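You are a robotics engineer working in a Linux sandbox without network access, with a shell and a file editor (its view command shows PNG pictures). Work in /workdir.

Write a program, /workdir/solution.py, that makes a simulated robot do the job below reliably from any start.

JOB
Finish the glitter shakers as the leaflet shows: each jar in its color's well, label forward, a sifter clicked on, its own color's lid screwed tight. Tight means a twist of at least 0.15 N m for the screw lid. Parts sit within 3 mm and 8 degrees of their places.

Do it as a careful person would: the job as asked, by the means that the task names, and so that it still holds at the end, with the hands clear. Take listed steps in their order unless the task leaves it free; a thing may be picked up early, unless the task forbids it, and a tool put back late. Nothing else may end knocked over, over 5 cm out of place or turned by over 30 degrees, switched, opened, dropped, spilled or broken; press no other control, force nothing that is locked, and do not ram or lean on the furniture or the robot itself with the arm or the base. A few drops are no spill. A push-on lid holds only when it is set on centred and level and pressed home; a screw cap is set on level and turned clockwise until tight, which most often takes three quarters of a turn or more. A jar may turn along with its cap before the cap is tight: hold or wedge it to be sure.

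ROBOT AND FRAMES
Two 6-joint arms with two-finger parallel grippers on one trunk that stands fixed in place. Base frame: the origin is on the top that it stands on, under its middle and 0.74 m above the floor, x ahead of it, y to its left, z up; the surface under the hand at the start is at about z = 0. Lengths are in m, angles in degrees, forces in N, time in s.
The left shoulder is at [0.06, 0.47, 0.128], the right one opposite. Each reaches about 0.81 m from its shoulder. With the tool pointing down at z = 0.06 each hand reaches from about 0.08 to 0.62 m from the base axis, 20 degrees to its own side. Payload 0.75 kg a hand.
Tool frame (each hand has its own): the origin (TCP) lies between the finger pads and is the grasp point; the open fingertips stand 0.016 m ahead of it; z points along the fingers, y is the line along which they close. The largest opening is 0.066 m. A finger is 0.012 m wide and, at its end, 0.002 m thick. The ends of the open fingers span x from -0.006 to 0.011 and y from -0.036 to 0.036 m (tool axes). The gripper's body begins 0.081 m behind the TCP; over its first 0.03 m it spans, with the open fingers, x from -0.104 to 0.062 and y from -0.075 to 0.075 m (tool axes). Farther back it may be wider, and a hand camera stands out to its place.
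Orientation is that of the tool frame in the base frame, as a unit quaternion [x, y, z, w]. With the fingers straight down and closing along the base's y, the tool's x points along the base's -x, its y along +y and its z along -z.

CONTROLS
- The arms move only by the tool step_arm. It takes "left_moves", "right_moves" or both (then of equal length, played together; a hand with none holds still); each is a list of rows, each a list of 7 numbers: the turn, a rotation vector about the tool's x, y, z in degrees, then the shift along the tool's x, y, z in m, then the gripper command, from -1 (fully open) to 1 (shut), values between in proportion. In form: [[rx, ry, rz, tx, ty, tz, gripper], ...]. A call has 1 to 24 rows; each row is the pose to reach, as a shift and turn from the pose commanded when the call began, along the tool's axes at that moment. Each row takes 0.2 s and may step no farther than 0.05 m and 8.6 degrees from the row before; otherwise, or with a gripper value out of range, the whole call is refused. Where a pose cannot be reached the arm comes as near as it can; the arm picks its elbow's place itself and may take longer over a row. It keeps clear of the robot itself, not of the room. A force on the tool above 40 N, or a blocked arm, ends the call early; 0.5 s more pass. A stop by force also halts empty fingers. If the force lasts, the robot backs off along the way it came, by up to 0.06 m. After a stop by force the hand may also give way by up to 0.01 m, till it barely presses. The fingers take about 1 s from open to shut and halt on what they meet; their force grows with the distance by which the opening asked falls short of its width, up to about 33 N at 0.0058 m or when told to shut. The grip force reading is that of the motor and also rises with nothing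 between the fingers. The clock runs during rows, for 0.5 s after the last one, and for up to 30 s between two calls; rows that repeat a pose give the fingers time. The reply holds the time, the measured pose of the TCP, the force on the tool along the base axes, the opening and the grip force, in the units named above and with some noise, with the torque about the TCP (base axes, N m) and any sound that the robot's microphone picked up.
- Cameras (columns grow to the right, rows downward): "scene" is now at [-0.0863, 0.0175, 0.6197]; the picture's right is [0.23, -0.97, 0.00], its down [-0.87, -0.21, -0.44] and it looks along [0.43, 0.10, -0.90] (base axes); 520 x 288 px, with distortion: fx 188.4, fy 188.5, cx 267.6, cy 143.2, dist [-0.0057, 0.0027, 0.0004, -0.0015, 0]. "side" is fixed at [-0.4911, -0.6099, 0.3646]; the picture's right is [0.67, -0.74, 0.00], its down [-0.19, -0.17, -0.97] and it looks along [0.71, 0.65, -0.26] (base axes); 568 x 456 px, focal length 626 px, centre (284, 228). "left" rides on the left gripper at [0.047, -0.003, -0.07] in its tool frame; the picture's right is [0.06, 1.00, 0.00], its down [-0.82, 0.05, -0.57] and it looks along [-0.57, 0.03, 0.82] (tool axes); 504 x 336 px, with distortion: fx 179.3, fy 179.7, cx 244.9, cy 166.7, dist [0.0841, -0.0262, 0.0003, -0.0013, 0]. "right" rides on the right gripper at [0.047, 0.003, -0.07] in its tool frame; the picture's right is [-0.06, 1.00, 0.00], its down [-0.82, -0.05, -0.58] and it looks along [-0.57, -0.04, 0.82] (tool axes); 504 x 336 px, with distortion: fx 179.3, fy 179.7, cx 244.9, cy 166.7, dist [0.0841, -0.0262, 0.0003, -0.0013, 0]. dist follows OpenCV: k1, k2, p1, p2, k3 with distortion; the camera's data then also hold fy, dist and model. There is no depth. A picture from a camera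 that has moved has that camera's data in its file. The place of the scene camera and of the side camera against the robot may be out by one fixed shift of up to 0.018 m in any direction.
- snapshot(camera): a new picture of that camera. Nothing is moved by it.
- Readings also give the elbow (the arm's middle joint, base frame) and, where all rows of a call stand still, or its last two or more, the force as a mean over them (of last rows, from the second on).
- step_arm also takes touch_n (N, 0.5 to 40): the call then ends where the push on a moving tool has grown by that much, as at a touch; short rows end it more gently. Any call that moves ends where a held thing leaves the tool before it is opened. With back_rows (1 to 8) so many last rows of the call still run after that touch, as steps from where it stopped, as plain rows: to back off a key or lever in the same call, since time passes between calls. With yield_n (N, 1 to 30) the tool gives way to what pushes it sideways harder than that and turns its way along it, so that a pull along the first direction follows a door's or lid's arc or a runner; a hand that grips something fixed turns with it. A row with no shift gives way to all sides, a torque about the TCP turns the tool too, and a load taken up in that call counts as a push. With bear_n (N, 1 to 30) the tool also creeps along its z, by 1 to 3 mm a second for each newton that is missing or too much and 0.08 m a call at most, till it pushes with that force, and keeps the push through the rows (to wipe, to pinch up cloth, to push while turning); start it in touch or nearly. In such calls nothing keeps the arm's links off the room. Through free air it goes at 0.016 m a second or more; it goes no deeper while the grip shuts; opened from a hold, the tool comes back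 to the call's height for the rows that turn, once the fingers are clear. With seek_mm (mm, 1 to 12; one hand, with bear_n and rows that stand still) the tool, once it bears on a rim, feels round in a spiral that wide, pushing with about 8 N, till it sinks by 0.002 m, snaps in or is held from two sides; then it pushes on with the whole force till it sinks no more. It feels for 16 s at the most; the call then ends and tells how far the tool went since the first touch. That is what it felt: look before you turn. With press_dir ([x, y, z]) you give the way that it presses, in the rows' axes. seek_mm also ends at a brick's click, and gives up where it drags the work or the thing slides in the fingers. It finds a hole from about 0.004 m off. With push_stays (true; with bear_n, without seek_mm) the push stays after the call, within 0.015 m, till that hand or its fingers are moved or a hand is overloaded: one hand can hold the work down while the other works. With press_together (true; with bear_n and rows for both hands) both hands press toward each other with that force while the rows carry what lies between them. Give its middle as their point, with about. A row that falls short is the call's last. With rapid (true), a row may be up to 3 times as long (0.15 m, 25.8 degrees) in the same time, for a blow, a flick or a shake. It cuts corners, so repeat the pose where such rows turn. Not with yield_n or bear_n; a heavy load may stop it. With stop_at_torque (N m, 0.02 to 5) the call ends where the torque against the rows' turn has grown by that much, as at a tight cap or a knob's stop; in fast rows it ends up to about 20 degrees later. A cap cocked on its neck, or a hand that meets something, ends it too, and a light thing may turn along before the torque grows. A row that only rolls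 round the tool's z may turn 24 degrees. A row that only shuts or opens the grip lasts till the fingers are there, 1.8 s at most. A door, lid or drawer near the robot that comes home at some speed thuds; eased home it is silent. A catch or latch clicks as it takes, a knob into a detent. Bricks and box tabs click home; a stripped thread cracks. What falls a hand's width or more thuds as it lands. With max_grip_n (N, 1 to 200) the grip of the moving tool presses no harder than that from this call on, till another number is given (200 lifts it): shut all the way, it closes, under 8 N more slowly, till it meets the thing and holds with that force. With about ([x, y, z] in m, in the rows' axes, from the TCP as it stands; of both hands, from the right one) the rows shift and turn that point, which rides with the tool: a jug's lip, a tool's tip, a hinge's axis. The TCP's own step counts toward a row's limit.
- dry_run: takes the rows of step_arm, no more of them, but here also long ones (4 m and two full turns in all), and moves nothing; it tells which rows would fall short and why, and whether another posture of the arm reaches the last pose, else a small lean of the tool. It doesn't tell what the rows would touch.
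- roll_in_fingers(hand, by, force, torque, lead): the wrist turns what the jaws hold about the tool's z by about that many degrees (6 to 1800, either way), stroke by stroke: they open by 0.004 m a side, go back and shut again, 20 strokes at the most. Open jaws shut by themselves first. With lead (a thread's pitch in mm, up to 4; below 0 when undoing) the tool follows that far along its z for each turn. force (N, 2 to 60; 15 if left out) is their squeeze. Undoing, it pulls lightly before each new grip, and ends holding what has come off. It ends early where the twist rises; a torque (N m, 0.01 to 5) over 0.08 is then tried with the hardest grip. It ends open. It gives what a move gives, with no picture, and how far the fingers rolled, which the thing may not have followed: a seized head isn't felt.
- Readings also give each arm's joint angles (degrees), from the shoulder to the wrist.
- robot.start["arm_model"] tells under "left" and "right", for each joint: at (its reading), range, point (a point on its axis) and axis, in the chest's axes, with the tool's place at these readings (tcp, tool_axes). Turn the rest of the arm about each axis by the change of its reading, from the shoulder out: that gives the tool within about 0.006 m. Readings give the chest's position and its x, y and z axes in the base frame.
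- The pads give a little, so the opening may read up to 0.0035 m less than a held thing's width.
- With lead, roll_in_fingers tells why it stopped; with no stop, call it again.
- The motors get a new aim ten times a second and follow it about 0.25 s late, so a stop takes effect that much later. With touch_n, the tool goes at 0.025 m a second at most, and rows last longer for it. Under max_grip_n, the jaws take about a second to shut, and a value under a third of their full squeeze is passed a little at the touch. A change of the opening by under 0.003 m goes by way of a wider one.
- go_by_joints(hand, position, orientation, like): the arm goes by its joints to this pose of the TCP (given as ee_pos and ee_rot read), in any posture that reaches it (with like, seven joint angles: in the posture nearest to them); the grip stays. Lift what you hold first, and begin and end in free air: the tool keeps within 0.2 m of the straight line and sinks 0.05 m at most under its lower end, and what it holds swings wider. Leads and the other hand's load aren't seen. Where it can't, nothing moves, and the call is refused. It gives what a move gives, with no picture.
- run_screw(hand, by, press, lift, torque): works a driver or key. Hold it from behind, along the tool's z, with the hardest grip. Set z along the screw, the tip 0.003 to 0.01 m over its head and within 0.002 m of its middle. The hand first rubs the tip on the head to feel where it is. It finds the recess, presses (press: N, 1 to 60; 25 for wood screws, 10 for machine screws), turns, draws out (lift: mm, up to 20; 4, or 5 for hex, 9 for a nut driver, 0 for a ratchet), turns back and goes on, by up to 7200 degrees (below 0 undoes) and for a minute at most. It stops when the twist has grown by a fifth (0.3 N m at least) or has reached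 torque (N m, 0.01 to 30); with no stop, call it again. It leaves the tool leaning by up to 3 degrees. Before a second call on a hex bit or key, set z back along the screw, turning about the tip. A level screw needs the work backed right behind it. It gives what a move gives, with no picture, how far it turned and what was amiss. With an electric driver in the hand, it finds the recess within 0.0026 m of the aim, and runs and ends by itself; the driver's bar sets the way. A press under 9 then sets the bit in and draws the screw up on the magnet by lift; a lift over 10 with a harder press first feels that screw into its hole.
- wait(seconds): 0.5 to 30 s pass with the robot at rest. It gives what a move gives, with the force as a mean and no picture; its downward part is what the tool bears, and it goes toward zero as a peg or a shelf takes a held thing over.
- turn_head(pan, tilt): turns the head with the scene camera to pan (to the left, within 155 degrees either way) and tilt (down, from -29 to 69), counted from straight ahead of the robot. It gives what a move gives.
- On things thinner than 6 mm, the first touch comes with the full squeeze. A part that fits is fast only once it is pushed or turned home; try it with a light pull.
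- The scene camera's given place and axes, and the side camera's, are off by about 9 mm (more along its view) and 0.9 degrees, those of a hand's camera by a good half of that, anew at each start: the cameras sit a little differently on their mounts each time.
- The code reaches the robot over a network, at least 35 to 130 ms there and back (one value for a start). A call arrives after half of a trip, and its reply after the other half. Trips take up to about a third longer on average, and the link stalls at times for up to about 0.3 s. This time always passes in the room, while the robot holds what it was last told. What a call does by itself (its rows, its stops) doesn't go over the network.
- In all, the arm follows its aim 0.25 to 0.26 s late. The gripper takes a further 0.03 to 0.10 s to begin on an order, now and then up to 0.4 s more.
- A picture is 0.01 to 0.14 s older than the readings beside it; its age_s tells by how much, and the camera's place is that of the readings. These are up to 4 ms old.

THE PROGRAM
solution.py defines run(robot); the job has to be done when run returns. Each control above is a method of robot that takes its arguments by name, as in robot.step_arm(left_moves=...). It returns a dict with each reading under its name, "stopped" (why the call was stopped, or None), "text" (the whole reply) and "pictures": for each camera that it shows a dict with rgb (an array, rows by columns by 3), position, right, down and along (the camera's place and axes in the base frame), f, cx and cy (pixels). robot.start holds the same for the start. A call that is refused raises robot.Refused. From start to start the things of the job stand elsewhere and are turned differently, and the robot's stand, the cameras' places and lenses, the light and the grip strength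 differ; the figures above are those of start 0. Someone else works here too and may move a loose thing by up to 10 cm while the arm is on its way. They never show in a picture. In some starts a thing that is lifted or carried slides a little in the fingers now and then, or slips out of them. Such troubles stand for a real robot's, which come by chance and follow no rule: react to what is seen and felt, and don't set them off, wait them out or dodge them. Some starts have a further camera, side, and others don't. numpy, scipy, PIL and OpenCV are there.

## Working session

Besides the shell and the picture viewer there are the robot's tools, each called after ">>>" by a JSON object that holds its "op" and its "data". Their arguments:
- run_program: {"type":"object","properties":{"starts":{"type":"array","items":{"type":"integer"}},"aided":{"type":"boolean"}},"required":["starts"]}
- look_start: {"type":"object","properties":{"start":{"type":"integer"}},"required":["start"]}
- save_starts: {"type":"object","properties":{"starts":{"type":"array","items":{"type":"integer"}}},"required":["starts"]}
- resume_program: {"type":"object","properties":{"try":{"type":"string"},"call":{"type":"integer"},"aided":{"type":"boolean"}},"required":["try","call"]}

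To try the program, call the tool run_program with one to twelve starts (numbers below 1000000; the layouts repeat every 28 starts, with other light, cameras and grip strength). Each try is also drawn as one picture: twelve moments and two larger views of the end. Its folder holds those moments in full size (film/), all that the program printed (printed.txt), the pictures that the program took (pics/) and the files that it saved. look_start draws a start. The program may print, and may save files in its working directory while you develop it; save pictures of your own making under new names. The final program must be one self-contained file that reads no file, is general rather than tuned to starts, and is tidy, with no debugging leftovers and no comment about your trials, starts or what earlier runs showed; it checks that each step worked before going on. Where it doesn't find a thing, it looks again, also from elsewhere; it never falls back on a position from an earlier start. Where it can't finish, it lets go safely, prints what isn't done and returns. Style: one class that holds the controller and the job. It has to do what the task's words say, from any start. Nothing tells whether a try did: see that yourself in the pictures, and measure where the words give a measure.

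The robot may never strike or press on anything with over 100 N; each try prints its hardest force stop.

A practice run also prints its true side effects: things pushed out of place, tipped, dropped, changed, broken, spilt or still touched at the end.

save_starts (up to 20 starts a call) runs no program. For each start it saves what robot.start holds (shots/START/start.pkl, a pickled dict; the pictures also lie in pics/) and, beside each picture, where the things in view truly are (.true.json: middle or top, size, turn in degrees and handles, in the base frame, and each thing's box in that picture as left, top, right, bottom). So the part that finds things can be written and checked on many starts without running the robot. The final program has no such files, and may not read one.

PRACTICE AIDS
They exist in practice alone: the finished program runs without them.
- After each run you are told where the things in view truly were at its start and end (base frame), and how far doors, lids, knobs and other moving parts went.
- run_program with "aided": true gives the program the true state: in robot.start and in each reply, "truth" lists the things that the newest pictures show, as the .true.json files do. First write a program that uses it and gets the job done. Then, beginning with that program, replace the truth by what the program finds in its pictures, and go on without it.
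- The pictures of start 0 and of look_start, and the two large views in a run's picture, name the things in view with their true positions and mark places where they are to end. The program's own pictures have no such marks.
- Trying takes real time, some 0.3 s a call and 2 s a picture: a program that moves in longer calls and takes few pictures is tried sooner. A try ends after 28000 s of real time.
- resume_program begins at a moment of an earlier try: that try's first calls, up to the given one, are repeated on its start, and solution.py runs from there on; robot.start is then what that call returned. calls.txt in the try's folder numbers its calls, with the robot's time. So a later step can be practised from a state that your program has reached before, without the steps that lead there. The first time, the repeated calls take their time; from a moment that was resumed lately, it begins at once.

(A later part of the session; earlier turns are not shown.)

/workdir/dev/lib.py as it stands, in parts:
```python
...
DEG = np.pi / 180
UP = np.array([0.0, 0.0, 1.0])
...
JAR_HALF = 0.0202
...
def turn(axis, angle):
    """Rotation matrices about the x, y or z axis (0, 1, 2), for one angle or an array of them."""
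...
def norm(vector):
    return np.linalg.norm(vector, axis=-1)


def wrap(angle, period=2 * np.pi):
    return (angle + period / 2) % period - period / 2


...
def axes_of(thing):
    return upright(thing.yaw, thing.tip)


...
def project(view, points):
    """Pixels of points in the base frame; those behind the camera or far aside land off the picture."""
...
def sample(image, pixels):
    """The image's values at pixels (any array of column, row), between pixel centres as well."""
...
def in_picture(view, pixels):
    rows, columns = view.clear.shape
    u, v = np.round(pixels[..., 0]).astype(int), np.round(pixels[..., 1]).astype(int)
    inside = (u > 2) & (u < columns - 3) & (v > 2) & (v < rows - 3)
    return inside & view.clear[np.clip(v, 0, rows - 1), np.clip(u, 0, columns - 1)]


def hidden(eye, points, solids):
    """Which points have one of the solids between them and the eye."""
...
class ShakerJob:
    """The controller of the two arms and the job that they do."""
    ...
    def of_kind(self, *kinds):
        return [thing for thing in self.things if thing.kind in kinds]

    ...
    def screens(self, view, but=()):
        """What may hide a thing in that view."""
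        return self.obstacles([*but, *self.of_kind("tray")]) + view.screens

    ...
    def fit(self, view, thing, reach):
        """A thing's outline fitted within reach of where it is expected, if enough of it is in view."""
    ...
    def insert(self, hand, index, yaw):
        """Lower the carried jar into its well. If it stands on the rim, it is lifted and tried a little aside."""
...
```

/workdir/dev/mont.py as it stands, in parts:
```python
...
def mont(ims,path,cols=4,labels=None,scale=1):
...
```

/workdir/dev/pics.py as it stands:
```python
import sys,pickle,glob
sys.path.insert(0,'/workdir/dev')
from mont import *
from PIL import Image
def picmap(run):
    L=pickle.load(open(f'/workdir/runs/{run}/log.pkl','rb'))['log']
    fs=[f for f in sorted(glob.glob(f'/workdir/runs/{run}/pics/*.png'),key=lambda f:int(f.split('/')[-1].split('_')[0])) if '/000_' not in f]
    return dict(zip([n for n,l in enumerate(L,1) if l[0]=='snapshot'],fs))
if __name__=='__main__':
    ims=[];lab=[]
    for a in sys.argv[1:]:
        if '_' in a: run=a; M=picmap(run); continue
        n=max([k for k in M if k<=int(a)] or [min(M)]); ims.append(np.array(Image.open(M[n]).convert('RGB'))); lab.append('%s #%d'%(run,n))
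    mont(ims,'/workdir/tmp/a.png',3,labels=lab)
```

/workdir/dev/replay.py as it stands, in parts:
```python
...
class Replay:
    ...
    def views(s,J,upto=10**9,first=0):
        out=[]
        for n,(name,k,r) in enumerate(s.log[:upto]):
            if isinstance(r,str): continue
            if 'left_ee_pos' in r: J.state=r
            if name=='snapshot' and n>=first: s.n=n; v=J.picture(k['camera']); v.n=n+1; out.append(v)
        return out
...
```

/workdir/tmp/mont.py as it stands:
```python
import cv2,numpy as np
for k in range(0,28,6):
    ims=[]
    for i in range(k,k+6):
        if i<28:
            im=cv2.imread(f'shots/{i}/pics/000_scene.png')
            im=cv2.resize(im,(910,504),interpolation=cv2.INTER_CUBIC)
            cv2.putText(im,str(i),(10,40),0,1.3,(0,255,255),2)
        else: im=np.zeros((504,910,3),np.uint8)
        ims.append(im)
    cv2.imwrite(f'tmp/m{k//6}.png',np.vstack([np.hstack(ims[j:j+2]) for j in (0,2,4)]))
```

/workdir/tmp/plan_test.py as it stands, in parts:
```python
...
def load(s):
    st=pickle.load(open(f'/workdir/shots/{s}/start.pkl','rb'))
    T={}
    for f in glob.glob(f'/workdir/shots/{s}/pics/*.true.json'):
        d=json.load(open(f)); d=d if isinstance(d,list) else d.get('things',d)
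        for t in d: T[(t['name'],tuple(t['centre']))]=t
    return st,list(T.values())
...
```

```bash
cd /workdir && cat dev/rec.py dev/mont.py; cat runs/010_start61/out.txt | cut -c1-170 | head -230
```

```text
import pickle, traceback, time
np.set_printoptions(precision=2, suppress=True, linewidth=200)
class Rec:
    def __init__(s, robot):
        s.r = robot; s.start = robot.start; s.Refused = robot.Refused; s.log = []; s.truth = robot.start.get('truth')
    def __getattr__(s, name):
        def f(**k):
            try: r = getattr(s.r, name)(**k)
            except s.Refused as e:
                s.log.append((name, k, str(e))); print('REFUSED', len(s.log), name, e); raise
            s.log.append((name, k, {a: b for a, b in r.items() if a != 'pictures'}))
            if r.get('truth'): s.truth = r['truth']
            if r.get('stopped'): print('   #%d stopped:' % len(s.log), r['stopped'])
            return r
        return f
    def save(s, **more):
        st = {a: b for a, b in s.start.items() if a != 'pictures'}
        pickle.dump(dict(start=st, log=s.log, **more), open('log.pkl', 'wb'))
import cv2,numpy as np
def mont(ims,path,cols=4,labels=None,scale=1):
    ims=[cv2.resize(i,None,fx=scale,fy=scale,interpolation=cv2.INTER_CUBIC) if scale!=1 else i.copy() for i in ims]
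    h=max(i.shape[0] for i in ims); w=max(i.shape[1] for i in ims)
    rows=(len(ims)+cols-1)//cols; out=np.zeros((rows*h,cols*w,3),np.uint8)
    for k,i in enumerate(ims):
        if i.ndim==2: i=np.dstack([i]*3)
        i=np.ascontiguousarray(i)
        if labels is not None: cv2.putText(i,str(labels[k]),(4,16),0,0.5,(255,255,0),1)
        out[k//cols*h:k//cols*h+i.shape[0],k%cols*w:k%cols*w+i.shape[1]]=i
    cv2.imwrite(path,out[:,:,::-1])
#56 94s survey [True, True] cad(282,53) tra(319,-233) tra(291,364) lea(569,55) jarpi(329,358) jargr(94,128) jarpu(371,135) lidwh(370,-249) lidpu(289,-277) lidpi(209,-200)
#56 94s LABEL jargr [-0.77 -1.21 -0.15  0.  ]
#60 118s   locate jargr True 0.85 [ 0.9  -1.14  0.44] z -1.0
#60 118s   label [-0.77 -1.21 -0.52  0.06]
#60 118s TAKE jarwh left for 1 gap 58 h 54.0 pitch 0 [187.43  84.94  -0.7 ]
#63 122s   locate jarwh True 0.77 [ 0.51  0.13 -1.11] z -1.8
#66 125s   lower [21.  1.] off [0.01 0.35 0.94] Fz 0.9 
#72 131s   shut True 40.5 gf 20 None
#73 132s DELIVER 1
#75 135s   load  foot [ 3.47  0.21 -1.24] pinch [ 1.33  0.08 -1.18] turn [-0.13  2.27 -0.07]
#75 135s   locate cad True 0.92 [-0.13  0.47  0.03] z -0.0
#80 140s   lower [21.  8. -2.] off [-0.7  -0.08 -0.58] Fz 8.8 
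#83 143s TAKE jarpi left for 0 gap 58 h 54.0 pitch 0 [328.2  357.82   3.49]
#86 148s   locate jarpi True 0.94 [0.29 0.51 0.27] z 3.8
#89 151s   lower [21.  1.] off [-0.24  0.16  1.78] Fz 1.2 
#92 154s   shut True 40.3 gf 20 
#93 155s DELIVER 0
#95 160s   load  foot [ 0.45  0.25 -0.43] pinch [ 0.63  0.17 -0.43] turn [-0.09 -0.19  0.06]
#95 160s   locate cad True 0.95 [-0.08 -0.34 -0.01] z -0.0
#101 166s   lower [21.  8. -2.] off [ 0.29 -0.05 -0.14] Fz 9.3 
#104 169s TAKE jargr left for 2 gap 58 h 54.0 pitch 0 [ 94.78 126.6   -1.11]
#107 173s   locate jargr True 0.68 [-0.77  0.48 -1.14] z -2.3
#110 176s   lower [21.  1.] off [-0.04  0.12  1.05] Fz 0.4 
#112 179s   shut True 41.1 gf 20 
#113 180s DELIVER 2
#115 183s   load  foot [ 2.07 -0.13 -2.2 ] pinch [ 2.17 -0.08 -2.2 ] turn [ 0.05 -0.1  -0.03]
#115 183s   locate cad True 0.84 [-0.19  0.63 -0.06] z -0.1
#119 187s   lower [21.  8. -2.] off [0.49 1.07 0.26] Fz 8.4 
#122 190s TAKE jarpu left for 3 gap 58 h 54.0 pitch 0 [370.57 135.28  -1.25]
#125 194s   locate jarpu True 0.72 [-0.16 -0.65 -0.18] z -1.4
#128 197s   lower [21.  1.] off [1.03 0.41 0.97] Fz 1.5 
#135 204s   shut True 40.3 gf 20 
#136 205s DELIVER 3
#136 205s STAND jarpu [390. 135.   0.]
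#138 207s   load  foot [ 2.46  0.34 -0.06] pinch [0.36 0.3  0.02] turn [-0.04  2.2   0.01]
#140 209s   lower [10. -2.] off [-0.11  0.4  -0.81] Fz 7.0 
#143 213s TAKE jarpu left for 3 gap 58 h 54.0 pitch 0 [390. 135.   0.]
#146 215s   locate jarpu True 0.73 [ 1.11 -0.79 -1.27] z -1.3
#149 218s   lower [21.  1.] off [ 0.28 -0.33  0.62] Fz 0.9 
#151 220s   shut True 40.5 gf 20 
#152 220s DELIVER 3
#155 228s   load  foot [ 1.01  0.29 -0.56] pinch [ 1.16  0.1  -0.56] turn [-0.2  -0.15  0.08]
#155 228s   locate cad True 0.90 [-0.04 -0.51  0.05] z -0.0
#160 233s   lower [21.  8. -2.] off [0.09 0.9  0.37] Fz 1.4 
#163 236s TAKE sif left for 1 gap 54 h 2.5 pitch 0 [180.97 -28.41  -0.97]
#166 241s   locate sif True 0.92 [-0.54  0.44 -0.33] z -1.3
#170 245s   lower [12.25  1.  ] off [0.09 0.74 2.41] Fz 1.9 
#177 251s   shut True 35.0 gf 20 
#178 252s DELIVER 1
#180 255s   load  foot [ 0.59 -0.22  0.72] pinch [ 1.36 -0.22  0.85] turn [ -0.02 -15.87  -0.02]
#180 255s   locate jarwh True 0.70 [ 0.55 -0.79 -0.98] z 9.0
#183 259s   lower [-3.] off [-0.98  0.75 -3.13] Fz 1.1 
#184 259s   lower [-6.] off [-1.85  0.46 -4.23] Fz 3.2 
#185 260s   lower [-9.] off [-2.31 -0.   -5.15] Fz 5.4 
#186 261s   lower [-12.] off [-2.36 -0.23 -7.54] Fz 7.6 snap
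#187 262s   lower [-15.] off [-2.61  0.81 -8.41] Fz 15.4 
#190 265s TAKE sif left for 0 gap 54 h 2.5 pitch 0 [427.2   55.17  -0.72]
#193 269s   locate sif True 0.97 [-0.8   0.61 -0.07] z -0.8
#200 275s   lower [12.25  1.  ] off [-2.   -0.36  1.64] Fz 1.1 
#204 279s   shut True 34.1 gf 20 
#205 280s DELIVER 0
#207 282s   load  foot [-1.03 -0.18  1.23] pinch [-0.14 -0.18  1.24] turn [ -0.04 -16.13  -0.01]
#207 282s   locate jarpi True 0.72 [-0.95 -0.69 -0.67] z 9.3
#211 286s   lower [-3.] off [-0.59  0.36 -2.6 ] Fz 1.2 
#212 287s   lower [-6.] off [-1.45  0.26 -4.97] Fz 2.9 
#213 288s   lower [-9.] off [-2.53  0.7  -5.69] Fz 5.7 
#214 289s   lower [-12.] off [-2.87  0.68 -6.12] Fz 11.2 
#215 290s   lower [-15.] off [-3.28  0.7  -6.21] Fz 18.2 
#216 291s   lower [-18.] off [-3.19  0.8  -6.56] Fz 21.4 
#217 291s   lower [-21.] off [-3.57  1.1  -9.79] Fz 19.5 snap
#218 292s   lower [-24.] off [ -3.8    1.28 -10.25] Fz 26.3 
#221 295s TAKE sif right for 3 gap 54 h 2.5 pitch 0 [  55.34 -101.47   -0.93]
#227 310s   locate sif True 0.92 [ 0.35  0.35 -0.38] z -1.3
#230 313s   lower [12.25  1.  ] off [-0.18 -0.04  1.28] Fz 1.0 
#233 316s   shut True 34.1 gf 20 None
#234 317s DELIVER 3
#236 320s   load  foot [ 0.86 -0.09  0.21] pinch [ 1.16 -0.09  0.21] turn [-0.01 -7.52  0.01]
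#236 320s   locate jarpu True 0.69 [ 0.64 -1.83  0.99] z 11.0
#243 327s   lower [-3.] off [-0.91 -0.39 -1.56] Fz 1.4 
#244 328s   lower [-6.] off [-1.68 -0.19 -4.69] Fz 2.2 
#245 328s   lower [-9.] off [-1.65 -0.12 -6.51] Fz 2.7 
#246 329s   lower [-12.] off [-2.97  0.36 -7.12] Fz 9.5 
#247 330s   lower [-15.] off [-3.34  0.09 -8.66] Fz 12.1 snap
#248 331s   lower [-18.] off [-3.27  0.04 -8.76] Fz 15.5 
#251 334s TAKE sif right for 2 gap 54 h 2.5 pitch 0 [380.61 -68.97  -0.35]
#254 337s   locate sif True 1.00 [ 0.33 -0.4   0.01] z -0.3
#258 341s   lower [12.25  1.  ] off [-0.71 -0.12  2.95] Fz 1.1 
#265 348s   shut True 34.8 gf 20 
#266 349s DELIVER 2
#268 352s   load  foot [ 0.16 -0.4  -0.81] pinch [ 0.25 -0.4  -0.82] turn [ 0.03 -1.63 -0.01]
#268 352s   locate jargr True 0.63 [ 0.97 -1.03 -0.95] z 9.0
#272 356s   lower [-3.] off [ 0.44 -0.22 -3.88] Fz 1.2 
#273 357s   lower [-6.] off [-1.11  0.06 -6.95] Fz 1.2 snap
#274 358s   lower [-9.] off [-1.49  0.34 -6.77] Fz -0.7 
#277 361s TAKE lidpu right for 3 gap 61 h 5.0 pitch 0 [ 288.11 -276.92    4.56]
#280 366s   locate lidpu True 1.00 [0.21 0.36 1.09] z 5.7
#283 369s   lower [14.  1.] off [0.04 2.11 0.64] Fz 1.6 
#286 372s   shut True 41.8 gf 20 
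#287 373s DELIVER 3
#289 376s   load  foot [ 0.41  0.07 -0.88] pinch [ 1.15  0.07 -0.76] turn [ 0.01 -9.28 -0.03]
#289 376s   locate sif True 0.88 [0.23 2.17 0.02] z 89.0
#297 384s   lower [ -5. -11. -17.] off [ -2.74   0.28 -12.07] Fz 14.1 
#300 388s   roll -170 got -169.7 z 106.0 T [-0.09  0.04  0.01] F [1.9 2.7 0.3] gap 51.7 []
#304 392s   shut True 42.0 gf 20 
#306 398s   roll 82 got 81.8 z 107.8 T [-0.15 -0.07  0.04] F [-1.7 -2.   8.7] gap 42.0 []
#307 403s   roll 82 got 81.9 z 107.4 T [-0.19 -0.08  0.01] F [ 0.6 -1.3  8.8] gap 42.0 []
#308 408s   roll 82 got 82.3 z 106.0 T [-0.04 -0.05  0.06] F [-0.6 -1.5  8.6] gap 42.0 []
#309 413s   roll 82 got 81.5 z 105.4 T [ 0.05 -0.16  0.  ] F [-0.8 -1.5  7.2] gap 42.0 []
#312 418s   roll -328 got -327.7 z 105.3 T [ 0.06 -0.04  0.03] F [ 0.3 -1.3 -1. ] gap 51.9 []
#315 421s   shut True 42.0 gf 20 
#317 427s   roll 82 got 82.0 z 104.6 T [ 0.01 -0.08  0.04] F [-1.9 -4.4  9.9] gap 42.0 []
#318 432s   roll 82 got 81.6 z 103.9 T [-0.24 -0.04  0.03] F [-1.  -2.8 12.2] gap 42.0 []
   #319 stopped: stopped in row 18 (right hand): the torque grew by the amount asked; the commanded pose is now the measured one
#319 437s   roll 82 got 62.9 z 102.4 T [ 0.08 -0.03 -0.01] F [-0.1 -0.6  2. ] gap 40.9 []
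#322 441s TAKE lidgr right for 2 gap 61 h 5.0 pitch 0 [ 140.18 -119.87   -1.14]
#325 446s   locate lidgr True 0.94 [-0.05  0.38 -0.26] z -1.4
#325 446s   locate tra False None [0. 0. 0.] z 0.1
#328 449s   lower [14.  1.] off [-0.07 -0.04  0.84] Fz 1.7 
#330 451s   shut True 42.0 gf 20 
#331 452s DELIVER 2
#333 456s   load  foot [ 0.74 -0.09 -1.43] pinch [ 0.76 -0.08 -1.43] turn [ 0.04 -0.17 -0.01]
#333 456s   locate sif True 0.92 [-1.07  0.09  0.27] z 89.3
#338 461s   lower [ -5. -11. -17.] off [ -0.26  -1.02 -14.  ] Fz 9.6 
#341 465s   roll -129 got -129.1 z 106.5 T [-0.04 -0.02 -0.01] F [-0.7 -0.2 -0.3] gap 51.9 []
#345 469s   shut True 41.4 gf 20 
#347 474s   roll 82 got 81.8 z 105.6 T [-0.1  -0.08  0.06] F [ 0.8  2.5 -0.6] gap 41.4 []
#348 479s   roll 82 got 82.1 z 104.5 T [-0.01  0.02  0.02] F [ 0.7  1.8 -1.2] gap 41.4 []
#349 484s   roll 82 got 81.8 z 104.8 T [ 0.19 -0.06  0.07] F [-0.3 -0.3 -1.8] gap 41.4 []
#350 489s   roll 82 got 82.0 z 105.8 T [ 0.15 -0.1   0.04] F [-0.2 -1.3 -1.7] gap 41.4 []
#353 494s   roll -328 got -327.3 z 105.4 T [ 0.1  -0.01  0.06] F [-0.3 -1.3  0.1] gap 52.4 []
#358 499s   shut True 41.8 gf 20 
#360 505s   roll 82 got 81.9 z 105.2 T [-0.06 -0.02  0.01] F [1.4 1.4 8.3] gap 41.8 []
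#361 510s   roll 82 got 82.2 z 104.7 T [-0.14  0.01  0.03] F [1.1 0.  7.7] gap 41.8 []
   #362 stopped: stopped in row 15 (right hand): the torque grew by the amount asked; the commanded pose is now the measured one
#362 515s   roll 82 got 53.8 z 104.0 T [-0.28  0.07  0.02] F [0.9 3.3 3. ] gap 41.8 []
#365 518s TAKE lidpi right for 0 gap 61 h 5.0 pitch 0 [ 208.54 -199.35    3.98]
#368 522s   locate lidpi True 0.97 [ 0.46 -0.14  1.15] z 5.1
#368 522s   locate tra True 0.98 [ 2.12 -0.72  0.06] z 0.1
#374 528s   lower [14.  1.] off [-0.25 -0.48  0.57] Fz 1.4 
#381 535s   shut True 41.1 gf 20 
#382 536s DELIVER 0
#382 536s STAND lidpi [165.   0.   0.]
#384 539s   load  foot [-0.38 -0.08 -0.1 ] pinch [ 0.39 -0.08 -0.06] turn [ 0.   -8.55  0.  ]
#386 541s   lower [10. -2.] off [-0.53  0.7   2.23] Fz 8.9 
#389 544s TAKE lidpi left for 0 gap 61 h 5.0 pitch 0 [165.   0.   0.]
#395 564s   locate lidpi True 0.97 [-1.43  4.32 -0.95] z -0.9
#402 570s   lower [14.  1.] off [-0.7  -0.49  1.75] Fz 0.8 
#405 574s   shut True 40.9 gf 20 
#406 575s DELIVER 0
#408 578s   load  foot [ 1.72  0.12 -1.25] pinch [ 2.11  0.12 -1.23] turn [ 0.03 -4.2   0.01]
#408 578s   locate sif True 0.94 [ 0.09 -0.04  0.53] z 89.5
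#413 583s   lower [ -5. -11. -17.] off [ -2.7    0.55 -12.17] Fz 12.2 
#416 587s   roll -168 got -167.6 z 107.2 T [ 0.02 -0.05  0.  ] F [ 0.2 -1.2 -1.2] gap 51.9 []
#420 592s   shut True 42.0 gf 20 
#422 597s   roll 82 got 80.8 z 106.8 T [0.   0.04 0.07] F [-2.4  3.7 10.8] gap 41.8 []
#423 602s   roll 82 got 82.5 z 106.0 T [0.04 0.   0.  ] F [-1.9  4.4  9.1] gap 41.8 []
#424 607s   roll 82 got 81.9 z 105.1 T [0.15 0.18 0.03] F [-0.2  2.6 11.1] gap 41.8 []
#425 612s   roll 82 got 81.7 z 104.5 T [0.01 0.07 0.01] F [-0.3  0.6  6.7] gap 41.8 []
#428 617s   roll -328 got -327.9 z 104.8 T [ 0.08  0.04 -0.01] F [ 0.9 -1.   1. ] gap 51.7 []
#431 620s   shut True 42.0 gf 20 
#433 626s   roll 82 got 81.4 z 103.8 T [ 0.   -0.03  0.03] F [-3.5  4.6 11.5] gap 42.0 []
#434 631s   roll 82 got 82.1 z 103.1 T [-0.04  0.03  0.06] F [-3.4  5.4 12.9] gap 42.0 []
   #435 stopped: stopped in row 21 (left hand): the torque grew by the amount asked; the commanded pose is now the measured one
#435 637s   roll 82 got 70.6 z 101.0 T [ 0.09 -0.03 -0.04] F [ 0.3 -1.2  3.6] gap 40.9 []
#438 640s TAKE lidwh right for 1 gap 61 h 5.0 pitch 0 [ 369.12 -248.34    5.31]
#443 654s   locate lidwh False 0.22 [0. 0. 0.] z 5.3
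Trying again, as the lid isn't where it was.
#443 654s TROUBLE the lid isn't where it was
#456 674s   locate tra True 0.99 [-1.35  0.32  0.05] z 0.2
#456 674s   locate tra True 0.97 [-0.16 -0.16 -0.02] z -0.1
#456 674s   forget lidwh
#456 674s   stock 4 lidwh(411,-177)
#456 674s TAKE lidwh right for 1 gap 61 h 5.0 pitch 0 [ 411.23 -176.54    6.25]
#459 681s   locate lidwh True 1.00 [0.11 0.03 0.07] z 6.3
#463 685s   lower [14.  1.] off [-0.38  0.05  0.99] Fz 2.1 
#466 688s   shut True 41.4 gf 20 
#467 689s DELIVER 1
#467 689s STAND lidwh [165.   0.   0.]
#469 694s   load  foot [ 0.31 -0.54  0.25] pinch [ 0.23 -0.55  0.26] turn [-0.11  0.72  0.  ]
#471 696s   lower [10. -2.] off [-0.3   0.14 -0.19] Fz 6.5 
#474 699s TAKE lidwh left for 1 gap 61 h 5.0 pitch 0 [165.   0.   0.]
#480 719s   locate lidwh True 0.92 [-1.49  0.92 -0.35] z -0.3
#483 722s   lower [14.  1.] off [ 0.74 -0.16 -0.95] Fz 1.6 
#490 729s   shut True 41.1 gf 20 
#491 729s DELIVER 1
#491 729s STAND lidwh [165.   0.   0.]
#493 730s   load  foot [ 1.38 -0.16 -0.56] pinch [ 1.98 -0.16 -0.29] turn [ -0.02 -12.53  -0.  ]
#495 733s   lower [10. -2.] off [ 0.72 -0.92  2.51] Fz 9.6 
#498 736s TAKE lidwh left for 1 gap 61 h 5.0 pitch 0 [165.   0.   0.]
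#501 738s   locate lidwh True 1.00 [-2.08 -2.74  0.13] z 0.1
#506 742s   lower [14.  1.] off [-0.03  1.23  1.1 ] Fz 0.8 
#513 749s   shut True 40.7 gf 20 
#514 750s DELIVER 1
#516 753s   load  foot [ 1.69 -0.31 -0.98] pinch [ 2.83 -0.31 -0.51] turn [ -0.04 -15.24  -0.  ]
#516 753s   locate sif True 0.78 [ 0.56 -0.66  0.18] z 89.2
#524 761s   lower [ -5. -11. -17.] off [-1.51  0.54 -6.68] Fz 8.2 
#526 762s   load  foot [0.35 0.04 0.36] pinch [0.17 0.04 0.39] turn [-0.    3.03 -0.  ]
#526 762s   locate sif True 0.81 [  5.3  -10.01   0.07] z 89.2
#532 768s   lower [ -5. -11. -17.] off [-2.96  0.54 -9.34] Fz 16.8 
#534 769s   load  foot [-0.2   0.01  0.06] pinch [-0.21  0.01  0.06] turn [0.02 0.   0.  ]
#534 769s   locate sif True 0.88 [ 2.28 -4.63 -0.02] z 89.2
#540 774s   lower [ -5. -11. -17.] off [ -2.55   0.57 -10.23] Fz 17.0 
#542 776s   load  foot [-0.03 -0.01 -0.26] pinch [-0.05 -0.01 -0.25] turn [0.02 0.21 0.01]
#542 776s   locate sif True 0.67 [ 2.75 -4.96 -0.52] z 88.7
#546 780s   lower [ -5. -11. -17.] off [-1.29  0.53 -5.07] Fz 13.3 
#548 781s   load  foot [ 0.21 -0.24  1.72] pinch [ 0.29 -0.24  1.7 ] turn [ 0.01 -1.28 -0.01]
#548 781s   locate sif True 0.75 [-0.72  0.4   1.88] z 90.6
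#553 786s   lower [ -5. -11. -17.] off [0.75 0.17 0.9 ] Fz 0.4 
#555 786s   load  foot [ 0.77  0.08 -0.45] pinch [ 0.57  0.08 -0.42] turn [ 0.01  2.06 -0.01]
#555 786s   locate sif True 0.80 [-0.66  0.45 -1.53] z 89.1
#559 790s   lower [ -5. -11. -17.] off [-1.33  5.22 -2.72] Fz 17.8 
#561 791s   load  foot [-1.35  0.4  -2.73] pinch [-1.32  0.4  -2.74] turn [-0.02 -0.28 -0.01]
#561 791s   locate sif True 0.60 [ 0.71  0.2  -0.38] z 88.7
#567 797s   lower [ -5. -11. -17.] off [ -4.24  -0.37 -12.57] Fz 13.4 
#570 800s   roll 0 got 0.0 z 103.0 T [0.04 0.04 0.02] F [ 1.4 -2.2  0.1] gap 51.7 []
#573 803s   shut True 40.7 gf 20 
#575 809s   roll 79 got 78.7 z 104.5 T [0.01 0.02 0.06] F [ 1.7 -1.5  6.6] gap 40.7 []
#578 812s   roll -92 got -91.4 z 103.3 T [-0.08 -0.02  0.03] F [-0.8 -0.3 -1. ] gap 51.7 []
#583 817s   shut True 40.7 gf 20 
#585 821s   roll 56 got 56.3 z 105.5 T [ 0.07 -0.01  0.06] F [ 2.5 -1.9  3.1] gap 40.7 []
#586 825s   roll 56 got 56.0 z 104.9 T [0.23 0.07 0.03] F [ 2.9 -2.8  6.8] gap 40.7 []
#589 828s   roll -109 got -108.4 z 104.6 T [-0.07 -0.03 -0.02] F [ 0.   0.9 -0.3] gap 51.7 []
#592 832s   shut True 41.6 gf 20 
#594 836s   roll 54 got 54.0 z 105.5 T [-0.1  0.   0. ] F [-0.6  2.1  6. ] gap 41.6 []
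#595 839s   roll 54 got 54.4 z 105.2 T [-0.06 -0.01  0.04] F [1.4 0.3 5. ] gap 41.6 []
#598 843s   roll -109 got -108.4 z 105.2 T [-0.06 -0.04 -0.03] F [ 0.7 -0.3 -0.3] gap 51.7 []
#605 849s   shut True 40.9 gf 20 
#607 854s   roll 54 got 54.1 z 104.3 T [-0.06 -0.02  0.  ] F [ 1.  -0.1  1. ] gap 40.9 []
#608 857s   roll 54 got 54.1 z 104.1 T [-0.01 -0.08  0.05] F [ 1.9 -0.6  0.1] gap 40.9 []
#611 860s   roll -109 got -108.1 z 104.3 T [-0.07 -0.06  0.03] F [-1.2  1.4 -1.1] gap 51.9 []
```

```bash
cd /workdir && export OMP_NUM_THREADS=1 && python3 dev/pics.py 010_start57 129 131 134 136 138 141 144 157 209; sed -n 1,75p runs/010_start57/out.txt | cut -c1-200
```

```text
#57 94s survey [True, True] cad(250,52) tra(267,-284) tra(261,287) lea(521,3) jarpi(317,151) jargr(260,334) jarpu(421,290) sif(280,-219) lidgr(344,-262) sif(291,-329) jarwh(121,280) sif(67,-70) lidpi(
#57 94s LABEL jarwh [-1.43 -0.4   0.    0.24]
#61 118s   locate jarwh True 0.84 [ 0.13 -0.05 -0.68] z -0.8
#61 118s   label [-1.43 -0.4  -0.45  0.6 ]
#61 118s LABEL jargr [-0.71 -0.88  0.    0.  ]
#63 120s   locate jargr True 0.93 [ 0.45 -1.36 -0.53] z 4.4
#63 120s   label [-0.71 -0.88  0.45 -0.44]
#63 120s LABEL jarpu [ 0.    0.06 -1.04 -1.76]
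#65 124s   locate jarpu True 0.95 [-1.08  0.88  0.85] z 0.5
#65 124s   label [-0.39  0.51 -1.04 -1.76]
#65 124s TAKE jargr left for 2 gap 58 h 54.0 pitch 0 [260.07 332.97   4.41]
#68 130s   locate jargr True 0.79 [-0.37  1.77 -1.01] z 3.4
#71 133s   lower [21.  1.] off [ 0.7  -0.16  1.52] Fz 0.9 
#75 137s   shut True 40.3 gf 20 None
#76 138s DELIVER 2
#78 142s   load  foot [ 0.66  0.27 -0.43] pinch [-1.24  0.05 -0.41] turn [-0.24  2.02  0.08]
#78 142s   locate cad True 0.92 [ 0.84  0.74 -0.04] z 0.1
#86 149s   lower [21.  8. -2.] off [ 0.45 -0.14 -1.53] Fz -0.5 
#89 152s TAKE jarpi left for 0 gap 58 h 54.0 pitch 0 [316.28 150.87  -0.07]
#92 156s   locate jarpi True 0.62 [ 2.05  1.4  -0.38] z -0.5
#95 159s   lower [21.  1.] off [ 0.16 -0.25  1.  ] Fz 1.9 
#98 163s   shut True 40.6 gf 20 
#99 164s DELIVER 0
#101 166s   load  foot [ 1.52 -0.12 -0.68] pinch [ 1.76 -0.11 -0.67] turn [ 0.01 -0.25  0.17]
#101 166s   locate cad True 0.94 [-0.23  0.51  0.08] z 0.2
#109 173s   lower [21.  8. -2.] off [-0.48  0.71 -0.66] Fz 2.6 
#112 177s TAKE jarwh left for 1 gap 58 h 54.0 pitch 0 [120.79 280.07  -0.71]
#115 182s   locate jarwh True 0.83 [-0.04  0.83 -0.71] z -1.4
#118 184s   lower [21.  1.] off [ 0.13 -0.13  1.71] Fz 1.6 
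#122 188s   shut True 40.3 gf 20 
#123 189s DELIVER 1
   #125 stopped: stopped in row 9 (left hand): the held thing left the tool; the commanded pose is now the measured one
Trying again, as the jar slipped out of the fingers.
#125 194s TROUBLE the jar slipped out of the fingers
#126 196s   forget jarwh
#138 212s   locate cad True 0.97 [-0.37 -0.98 -0.08] z 0.1
#138 212s   locate tra True 0.86 [-0.28  3.37 -0.03] z -0.0
#138 212s   locate tra True 1.00 [ 0.49  0.33 -0.01] z -0.1
#138 212s   stock 4 jarpu(422,292) sif(279,-219) lidgr(344,-262) sif(291,-330) sif(67,-70) lidpi(248,-78) sif(100,-185) lidpu(147,-64) lidwh(-0,-206) jarwh(224,127)
#138 212s LABEL jarwh [-0.37  0.35 -0.45  0.  ]
#141 223s   locate jarwh True 0.80 [0.57 0.11 0.12] z -0.0
#141 223s   label [-0.37  0.72 -0.45  0.  ]
#141 223s TAKE jarwh left for 1 gap 58 h 54.0 pitch 0 [224.17 127.2   -0.02]
#144 228s   locate jarwh True 0.85 [0.18 0.52 0.6 ] z 0.6
#147 231s   lower [21.  1.] off [-0.47 -0.65  1.11] Fz 1.3 
#153 237s   shut True 40.3 gf 20 
#154 238s DELIVER 1
#157 245s   load  foot [ 0.88 -0.67  1.66] pinch [-1.77 -0.27  1.74] turn [ 0.42  2.79 -0.2 ]
#157 245s   locate cad True 0.90 [ 0.11  0.83 -0.  ] z 0.1
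#165 252s   lower [21.  8. -2.] off [-0.09 -0.52 -0.65] Fz 3.9 
#168 256s TAKE jarpu left for 3 gap 58 h 54.0 pitch 0 [421.89 291.45  -1.28]
#172 263s   locate jarpu True 0.76 [-1.78 -0.55  0.54] z -0.7
#175 266s   lower [21.  1.] off [-0.08  0.48  1.03] Fz 1.1 
#179 270s   shut True 40.6 gf 20 
#180 271s DELIVER 3
#184 284s   load  foot [ 0.23 -0.18  2.46] pinch [-2.76 -0.03  2.54] turn [0.16 3.23 0.01]
#184 284s   locate cad True 0.81 [ 1.07 -0.03 -0.08] z 0.0
#190 289s   lower [21.  8. -2.] off [-2.04  0.3  -0.91] Fz 2.4 
#193 292s TAKE sif left for 2 gap 54 h 2.5 pitch 0 [ 67.25 -70.24  -0.44]
#196 299s   locate sif True 0.97 [ 1.4   0.94 -2.9 ] z -3.3
#199 302s   lower [12.25  1.  ] off [-0.05  0.08  1.72] Fz 0.9 
#206 309s   shut True 34.2 gf 20 
#207 310s DELIVER 2
#209 312s   load  foot [-1.43 -0.4   2.59] pinch [-0.78 -0.41  2.9 ] turn [ -0.09 -16.35  -0.01]
#209 312s   locate jargr True 0.72 [ 1.09  0.08 -4.23] z 5.8
#216 319s   lower [-3.] off [-1.39  0.1  -0.88] Fz 1.2 
#217 320s   lower [-6.] off [-2.13 -0.62 -3.28] Fz 3.1 
#218 320s   lower [-9.] off [-2.78 -0.67 -4.76] Fz 10.0 
#219 321s   lower [-12.] off [-2.84 -0.67 -4.95] Fz 14.2 
#220 322s   lower [-15.] off [-3.18 -0.74 -5.07] Fz 17.6 
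#221 323s   lower [-18.] off [-3.37 -0.89 -5.12] Fz 20.6 
#223 324s   load  foot [ 0.09 -0.06  0.37] pinch [ 0.09 -0.06  0.37] turn [-0.01 -0.04 -0.  ]
#223 324s   locate jargr True 0.79 [ 0.83  2.31 -0.95] z 4.9
#228 329s   lower [-3.] off [-0.71 -1.31 -1.25] Fz 2.7 
#229 330s   lower [-6.] off [-2.19 -1.49 -2.39] Fz 8.1 
```

View /workdir/tmp/a.png

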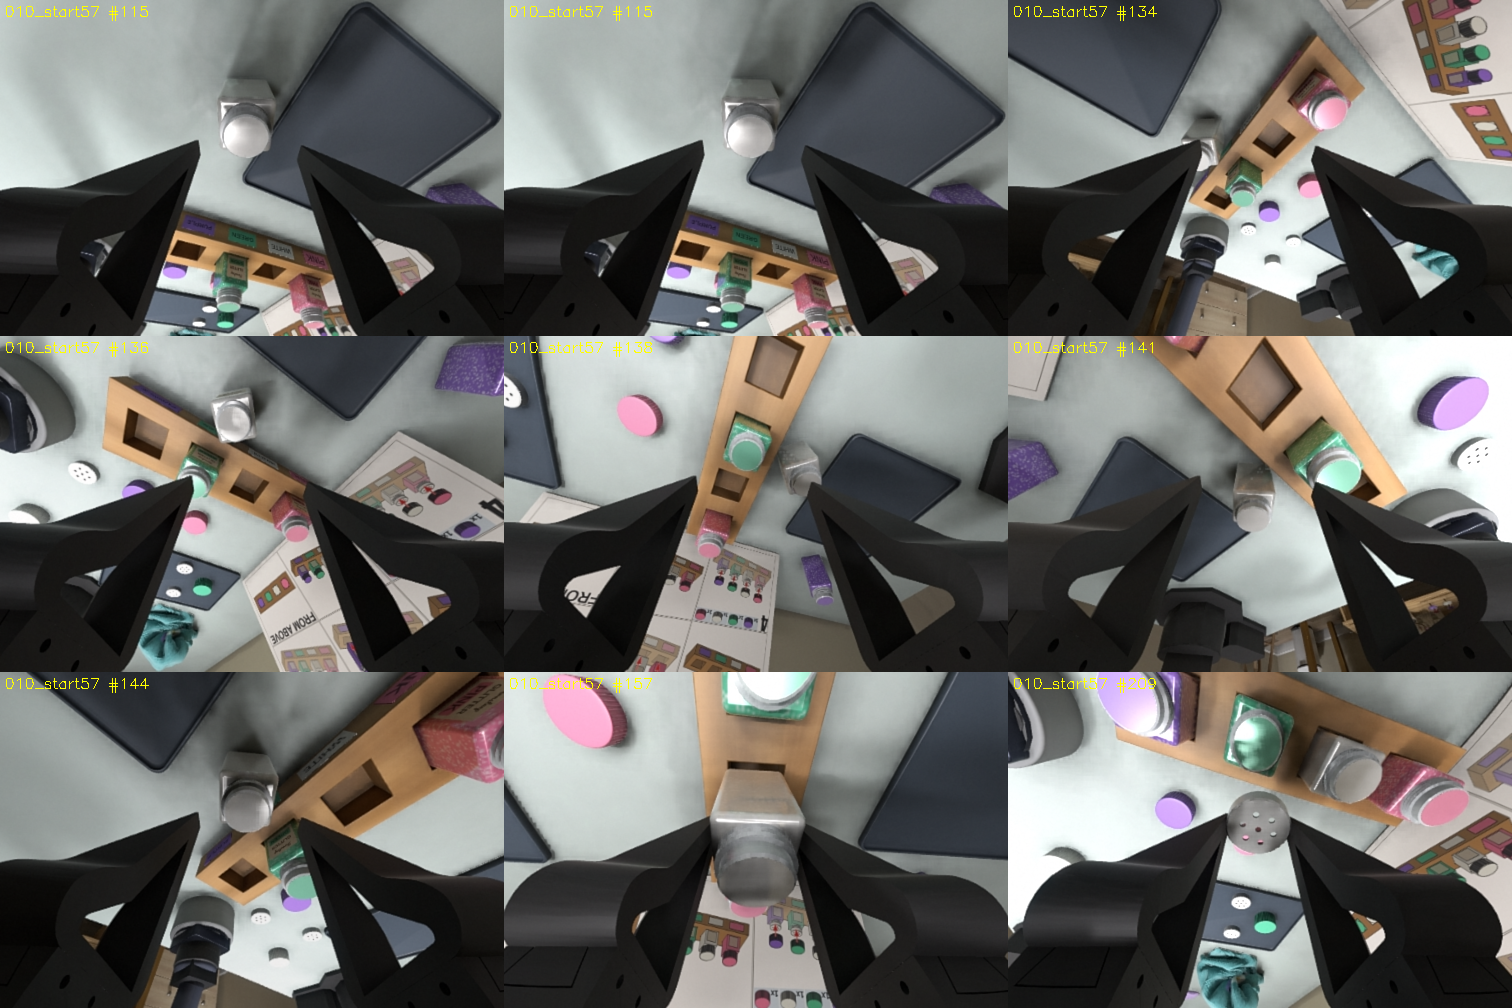

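```bash
cd /workdir && cat dev/offsurvey.py; ls tmp | head -50; python3 - <<'E'
import pickle
L=pickle.load(open('runs/010_start61/log.pkl','rb'))
print(L['log'][62][2].get('truth'))
print(L['log'][318][2]['text'])
E
```

```text
"""Offline survey on recorded views; compares with the truth."""
import sys,time; sys.path.insert(0,'/workdir/dev')
exec(open('/workdir/dev/lib.py').read())
from replay import *
from mont import mont
np.set_printoptions(precision=2, suppress=True, linewidth=200)
NAMES = {'shaker caddy': 'caddy', 'glitter jar': 'jar', 'sifter': 'sifter', 'screw lid': 'lid', 'shaker leaflet': 'leaflet', 'lid tray': 'tray', 'jar tray': 'tray'}
def surveyed(run):
    R=Replay(run); J=ShakerJob(R); V=R.views(J,59)
    def got(W): J.aim_views(W); return W
    J.glide=lambda *a:None; J.overview=lambda *a:got(V[:1])[0]; J.sweep=lambda h,z:got([v for v in V if v.name==h])
    J.survey()
    return J,V,R.truth()
def overlay(v,pts,im=None,scale=2,col=(255,0,0)):
    if im is None: im=cv2.resize(np.clip(v.smooth*(200/np.percentile(v.smooth,85)),0,255).astype(np.uint8),None,fx=scale,fy=scale,interpolation=cv2.INTER_CUBIC)
    for p in project(v,pts): cv2.circle(im,tuple(((p+.5)*scale-.5).round().astype(int).tolist()),1,col,-1)
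    return im
def compare(J,T):
    out=[]
    for t in J.things:
        x=min([x for x in T if NAMES.get(x['name'])==t.kind],key=lambda x:norm((x['centre']-t.place)[:2]),default=None)
        if x is None: out.append(t.kind+'?'); continue
        d=norm((x['centre']-t.place)[:2])*1000; s='%s%s %.0f'%(t.kind[0],(t.colour or '')[:2],d)
        if t.kind=='caddy': s+='/%.0f'%(wrap(t.yaw-x['yaw']*DEG)/DEG)
        if t.kind=='jar':
            f=J.label_turn(t); e=wrap(t.yaw+t.label.argmax()*np.pi/2-x['yaw']*DEG)/DEG
            s+='/%s%.0f(%.1f)'%('?' if f is None else '',e,np.diff(np.sort(t.label)[-2:])[0])
        out.append(s)
    return ' '.join(out)
if __name__=='__main__':
    ims=[]
    for s in sys.argv[1:]:
        t0=time.process_time(); J,V,T=surveyed(f'009_start{s}')
        print(s,'%.0fs'%(time.process_time()-t0),len(J.things),[a.fingers_known for a in J.arms.values()],compare(J,T),'heaps',len(J.heaps),flush=True)
        pts=[drawn(V[0],outline(t,(V[0].place-t.place)@axes_of(t)),t.place,axes_of(t))[0] for t in J.things]+[ring(h[15],h[2]*2)[:,:3]+h[:3]*[1,1,0] for h in J.heaps]
        cv2.imwrite(f'/workdir/tmp/sv{s}.png',overlay(V[0],np.vstack(pts),scale=1)[...,::-1])
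        del J.glide,J.overview,J.sweep; J.robot=None; pickle.dump((vars(J),T),open(f'/workdir/tmp/sv{s}.pkl','wb'))
a.png
b.png
big.py
det.py
det2.py
det28.pkl
det37.pkl
ext.py
face.py
fing.py
fing2.py
fr.py
jt.py
lab.py
lab2.py
lab28.pkl
lab3.py
lab37.pkl
lagfit.py
leaf.py
m0.png
m1.png
m2.png
m3.png
m4.png
mont.py
o1.txt
o2.txt
obs0.pkl
obs0b.pkl
obs24.pkl
obs24b.pkl
obs5.pkl
obs5b.pkl
old_p5_plan.py
plan_test.py
reach.py
rect.py
summ.py
sv.py
sv28.pkl
sv28.png
sv30.pkl
sv30.png
sv31.pkl
sv31.png
sv32.pkl
sv32.png
sv33.pkl
sv33.png
[{'name': 'shaker caddy', 'centre': [0.28, 0.05, 0.019], 'size': [0.3, 0.084, 0.038], 'yaw': -90.0, 'tilt': 0, 'foot_top_z': [0.0, 0.038]}, {'name': 'glitter jar', 'centre': [0.329, 0.354, 0.048], 'size': [0.041, 0.041, 0.087], 'yaw': 33.0, 'tilt': 0, 'foot_top_z': [0.004, 0.091]}, {'name': 'glitter jar', 'centre': [0.186, 0.083, 0.044], 'size': [0.041, 0.041, 0.087], 'yaw': -160.0, 'tilt': 0, 'foot_top_z': [0.0, 0.087]}, {'name': 'glitter jar', 'centre': [0.094, 0.126, 0.044], 'size': [0.041, 0.041, 0.087], 'yaw': -95.0, 'tilt': 0, 'foot_top_z': [0.0, 0.087]}, {'name': 'glitter jar', 'centre': [0.369, 0.132, 0.044], 'size': [0.041, 0.041, 0.087], 'yaw': -108.0, 'tilt': 0, 'foot_top_z': [0.0, 0.087]}, {'name': 'sifter', 'centre': [0.054, -0.102, 0.005], 'size': [0.036, 0.036, 0.01], 'yaw': 73.0, 'tilt': 0, 'foot_top_z': [0.0, 0.01]}, {'name': 'screw lid', 'centre': [0.206, -0.201, 0.015], 'size': [0.043, 0.043, 0.021], 'yaw': 155.0, 'tilt': 0, 'foot_top_z': [0.004, 0.025]}, {'name': 'sifter', 'centre': [0.179, -0.03, 0.005], 'size': [0.036, 0.036, 0.01], 'yaw': -23.0, 'tilt': 0, 'foot_top_z': [0.0, 0.01]}, {'name': 'screw lid', 'centre': [0.366, -0.251, 0.015], 'size': [0.043, 0.043, 0.021], 'yaw': -65.0, 'tilt': 0, 'foot_top_z': [0.004, 0.025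]}, {'name': 'sifter', 'centre': [0.378, -0.072, 0.005], 'size': [0.036, 0.036, 0.01], 'yaw': 142.0, 'tilt': 0, 'foot_top_z': [0.0, 0.01]}, {'name': 'screw lid', 'centre': [0.138, -0.121, 0.011], 'size': [0.043, 0.043, 0.021], 'yaw': 77.0, 'tilt': 0, 'foot_top_z': [0.0, 0.021]}, {'name': 'sifter', 'centre': [0.425, 0.051, 0.005], 'size': [0.036, 0.036, 0.01], 'yaw': -33.0, 'tilt': 0, 'foot_top_z': [0.0, 0.01]}, {'name': 'screw lid', 'centre': [0.285, -0.279, 0.015], 'size': [0.043, 0.043, 0.021], 'yaw': 68.0, 'tilt': 0, 'foot_top_z': [0.004, 0.025]}, {'name': 'purple sock', 'centre': [0.233, -0.79, 0.004], 'corners': [[0.168, -0.927, 0.006], [0.225, -0.927, 0.007], [0.334, -0.686, 0.005], [0.289, -0.674, 0.005]], 'top_z': 0.012, 'own_corners': [[0.332, -0.683, 0.005], [0.178, -0.752, 0.005], [0.168, -0.927, 0.006], [0.225, -0.927, 0.007]], 'lies_open': 1.0, 'neck': [0.251, -0.767, 0.001]}, {'name': 'purple sock', 'centre': [0.013, -0.79, 0.004], 'corners': [[-0.052, -0.927, 0.006], [0.005, -0.927, 0.007], [0.114, -0.686, 0.005], [0.069, -0.674, 0.005]], 'top_z': 0.012, 'own_corners': [[0.112, -0.683, 0.005], [-0.042, -0.752, 0.005], [-0.052, -0.927, 0.006], [0.005, -0.927, 0.007]], 'lies_open': 1.0, 'neck': [0.031, -0.767, 0.001]}, {'name': 'jar tray', 'centre': [0.291, 0.36, 0.005], 'size': [0.2, 0.2, 0.01], 'yaw': -72.0, 'tilt': 0, 'foot_top_z': [0.0, 0.01]}]
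time: 437.0
left_ee_pos: [0.1683, 0.7441, 0.2518]
left_ee_rot: [-0.58, 0.814, -0.013, 0.013]
left_wrist_force: [1.2, 0.5, -1.0]
left_torque: [0.0, 0.0, -0.03]
left_finger_gap: 0.0451
left_grip_force: 0.0
left_joint angles: [-69.9, -12.4, 0.0, 99.0, 2.1, 93.0, 1.1]
left_elbow: [0.0579, 0.464, 0.4339]
right_ee_pos: [0.2851, -0.0612, 0.0979]
right_ee_rot: [0.006, 1.0, -0.016, 0.007]
right_wrist_force: [-0.1, -0.6, 2.0]
right_torque: [0.08, -0.03, -0.01]
right_finger_gap: 0.0409
right_grip_force: 17.4
right_joint angles: [61.8, 25.1, 0.0, 79.8, -1.5, 76.4, 62.8]
right_elbow: [0.1461, -0.311, 0.3749]
right joints allow a turn about the tool's z of: [110.0, -230.0]
chest position: [0.0, 0.0001, 0.1282]
chest axes: [[1.0, 0.0, 0.0], [0.0, 1.0, 0.0], [0.0, 0.0, 1.0]]
head pan, tilt: [0.0, 62.1]
stopped in row 18 (right hand): the torque grew by the amount asked; the commanded pose is now the measured one
```

```bash
cd /workdir && export OMP_NUM_THREADS=1 && cat > dev/labels.py <<'E'
"""Collect rectified jar sides with the truth on which bears the label -> tmp/sides.pkl"""
import sys; sys.path.insert(0,'/workdir/dev')
exec(open('/workdir/dev/lib.py').read())
from replay import *
np.set_printoptions(precision=2, suppress=True, linewidth=200)
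OUT=[]
def collect(J,V,jars,T,tag):
    for jar in jars:
        x=min([x for x in T if x['name']=='glitter jar'],key=lambda x:norm((x['centre']-jar.place)[:2]))
        if norm((x['centre']-jar.place)[:2])>0.012: continue
        for v in V:
            if v.name=='scene': continue
            f=J.fit(v,jar,0.004)
            place,ax0=(f.place,f.axes) if f and f.share>0.6 else (jar.place,axes_of(jar))
            for side in range(4):
                axes=ax0@turn(2,side*np.pi/2)
                xs,zs=np.meshgrid(np.arange(-20,20.1,0.5)/1000,np.arange(70,-0.1,-0.5)/1000)
                pts=place+np.stack([xs,0*xs-JAR_HALF,zs],-1)@axes.T
                ray=place+axes@[0,-JAR_HALF,0.045]-v.place; facing=ray@axes[:,1]/norm(ray)
                if facing<0.1: continue
                px=project(v,pts); seen=in_picture(v,px)
                if seen[20:82,10:-10].mean()<0.8: continue
                seen&=~hidden(v.place,pts,J.screens(v,[jar]))
                if seen[20:82,10:-10].mean()<0.8: continue
                is_label=abs(wrap(jar.yaw+side*np.pi/2-x['yaw']*DEG))<0.6
                c=place+axes@[0,-JAR_HALF,0.045]
                du=norm(project(v,c+axes[:,0]*0.001)-project(v,c)); dv=norm(project(v,c+UP*0.001)-project(v,c))
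                OUT.append(dict(tag=tag,n=v.n,colour=jar.colour,label=is_label,img=sample(v.smooth,px),seen=seen,du=du,dv=dv,facing=facing,dist=norm(ray),cast=v.cast))
for s in (28,30,31,32,33,35,37,39,44,48,52,55):
    st,T=pickle.load(open(f'/workdir/tmp/sv{s}.pkl','rb')); R=Replay(f'009_start{s}'); J=ShakerJob(R); vars(J).update({k:v for k,v in st.items() if k not in('robot',)})
    V=R.views(J); collect(J,V,J.of_kind('jar'),T,f'9/{s}')
for s in (57,61,75):
    R=Replay(f'010_start{s}'); fs=sorted(glob.glob(R.run+'/state*.pkl')); prev=0
    for f in fs:
        n=int(f[-8:-4]); J=ShakerJob(R); vars(J).update(pickle.load(open(f,'rb')))
        if not any(j.seat is None for j in J.of_kind('jar')): break
        V=R.views(J,n,prev); T=[t for l in R.log[max(prev-1,0):n] if not isinstance(l[2],str) for t in l[2].get('truth') or []]; prev=n
        if V and any(t['name']=='glitter jar' for t in T): collect(J,V,[j for j in J.of_kind('jar') if j.seat is None],T[::-1],f'10/{s}')
pickle.dump(OUT,open('/workdir/tmp/sides.pkl','wb')); print(len(OUT))
E
time python3 dev/labels.py && python3 - <<'E'
import pickle,sys,numpy as np
sys.path.insert(0,'/workdir/dev')
from mont import *
S=pickle.load(open('/workdir/tmp/sides.pkl','rb'))
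for lab,fn in((True,'a'),(False,'b')):
    W=sorted([s for s in S if s['colour']=='white' and s['label']==lab],key=lambda s:-s['du']*s['dv'])[:85]
    print(len(W))
    ims=[np.clip(s['img']*190/np.median(s['img']),0,255).astype(np.uint8) for s in W]
    mont(ims,f'/workdir/tmp/{fn}.png',17,labels=['%.1f %.1f'%(1/s['du'],1/s['dv']) for s in W])
E
```

```text
910
60
85
real	1m6.936s
user	0m52.322s
sys	0m1.177s
```

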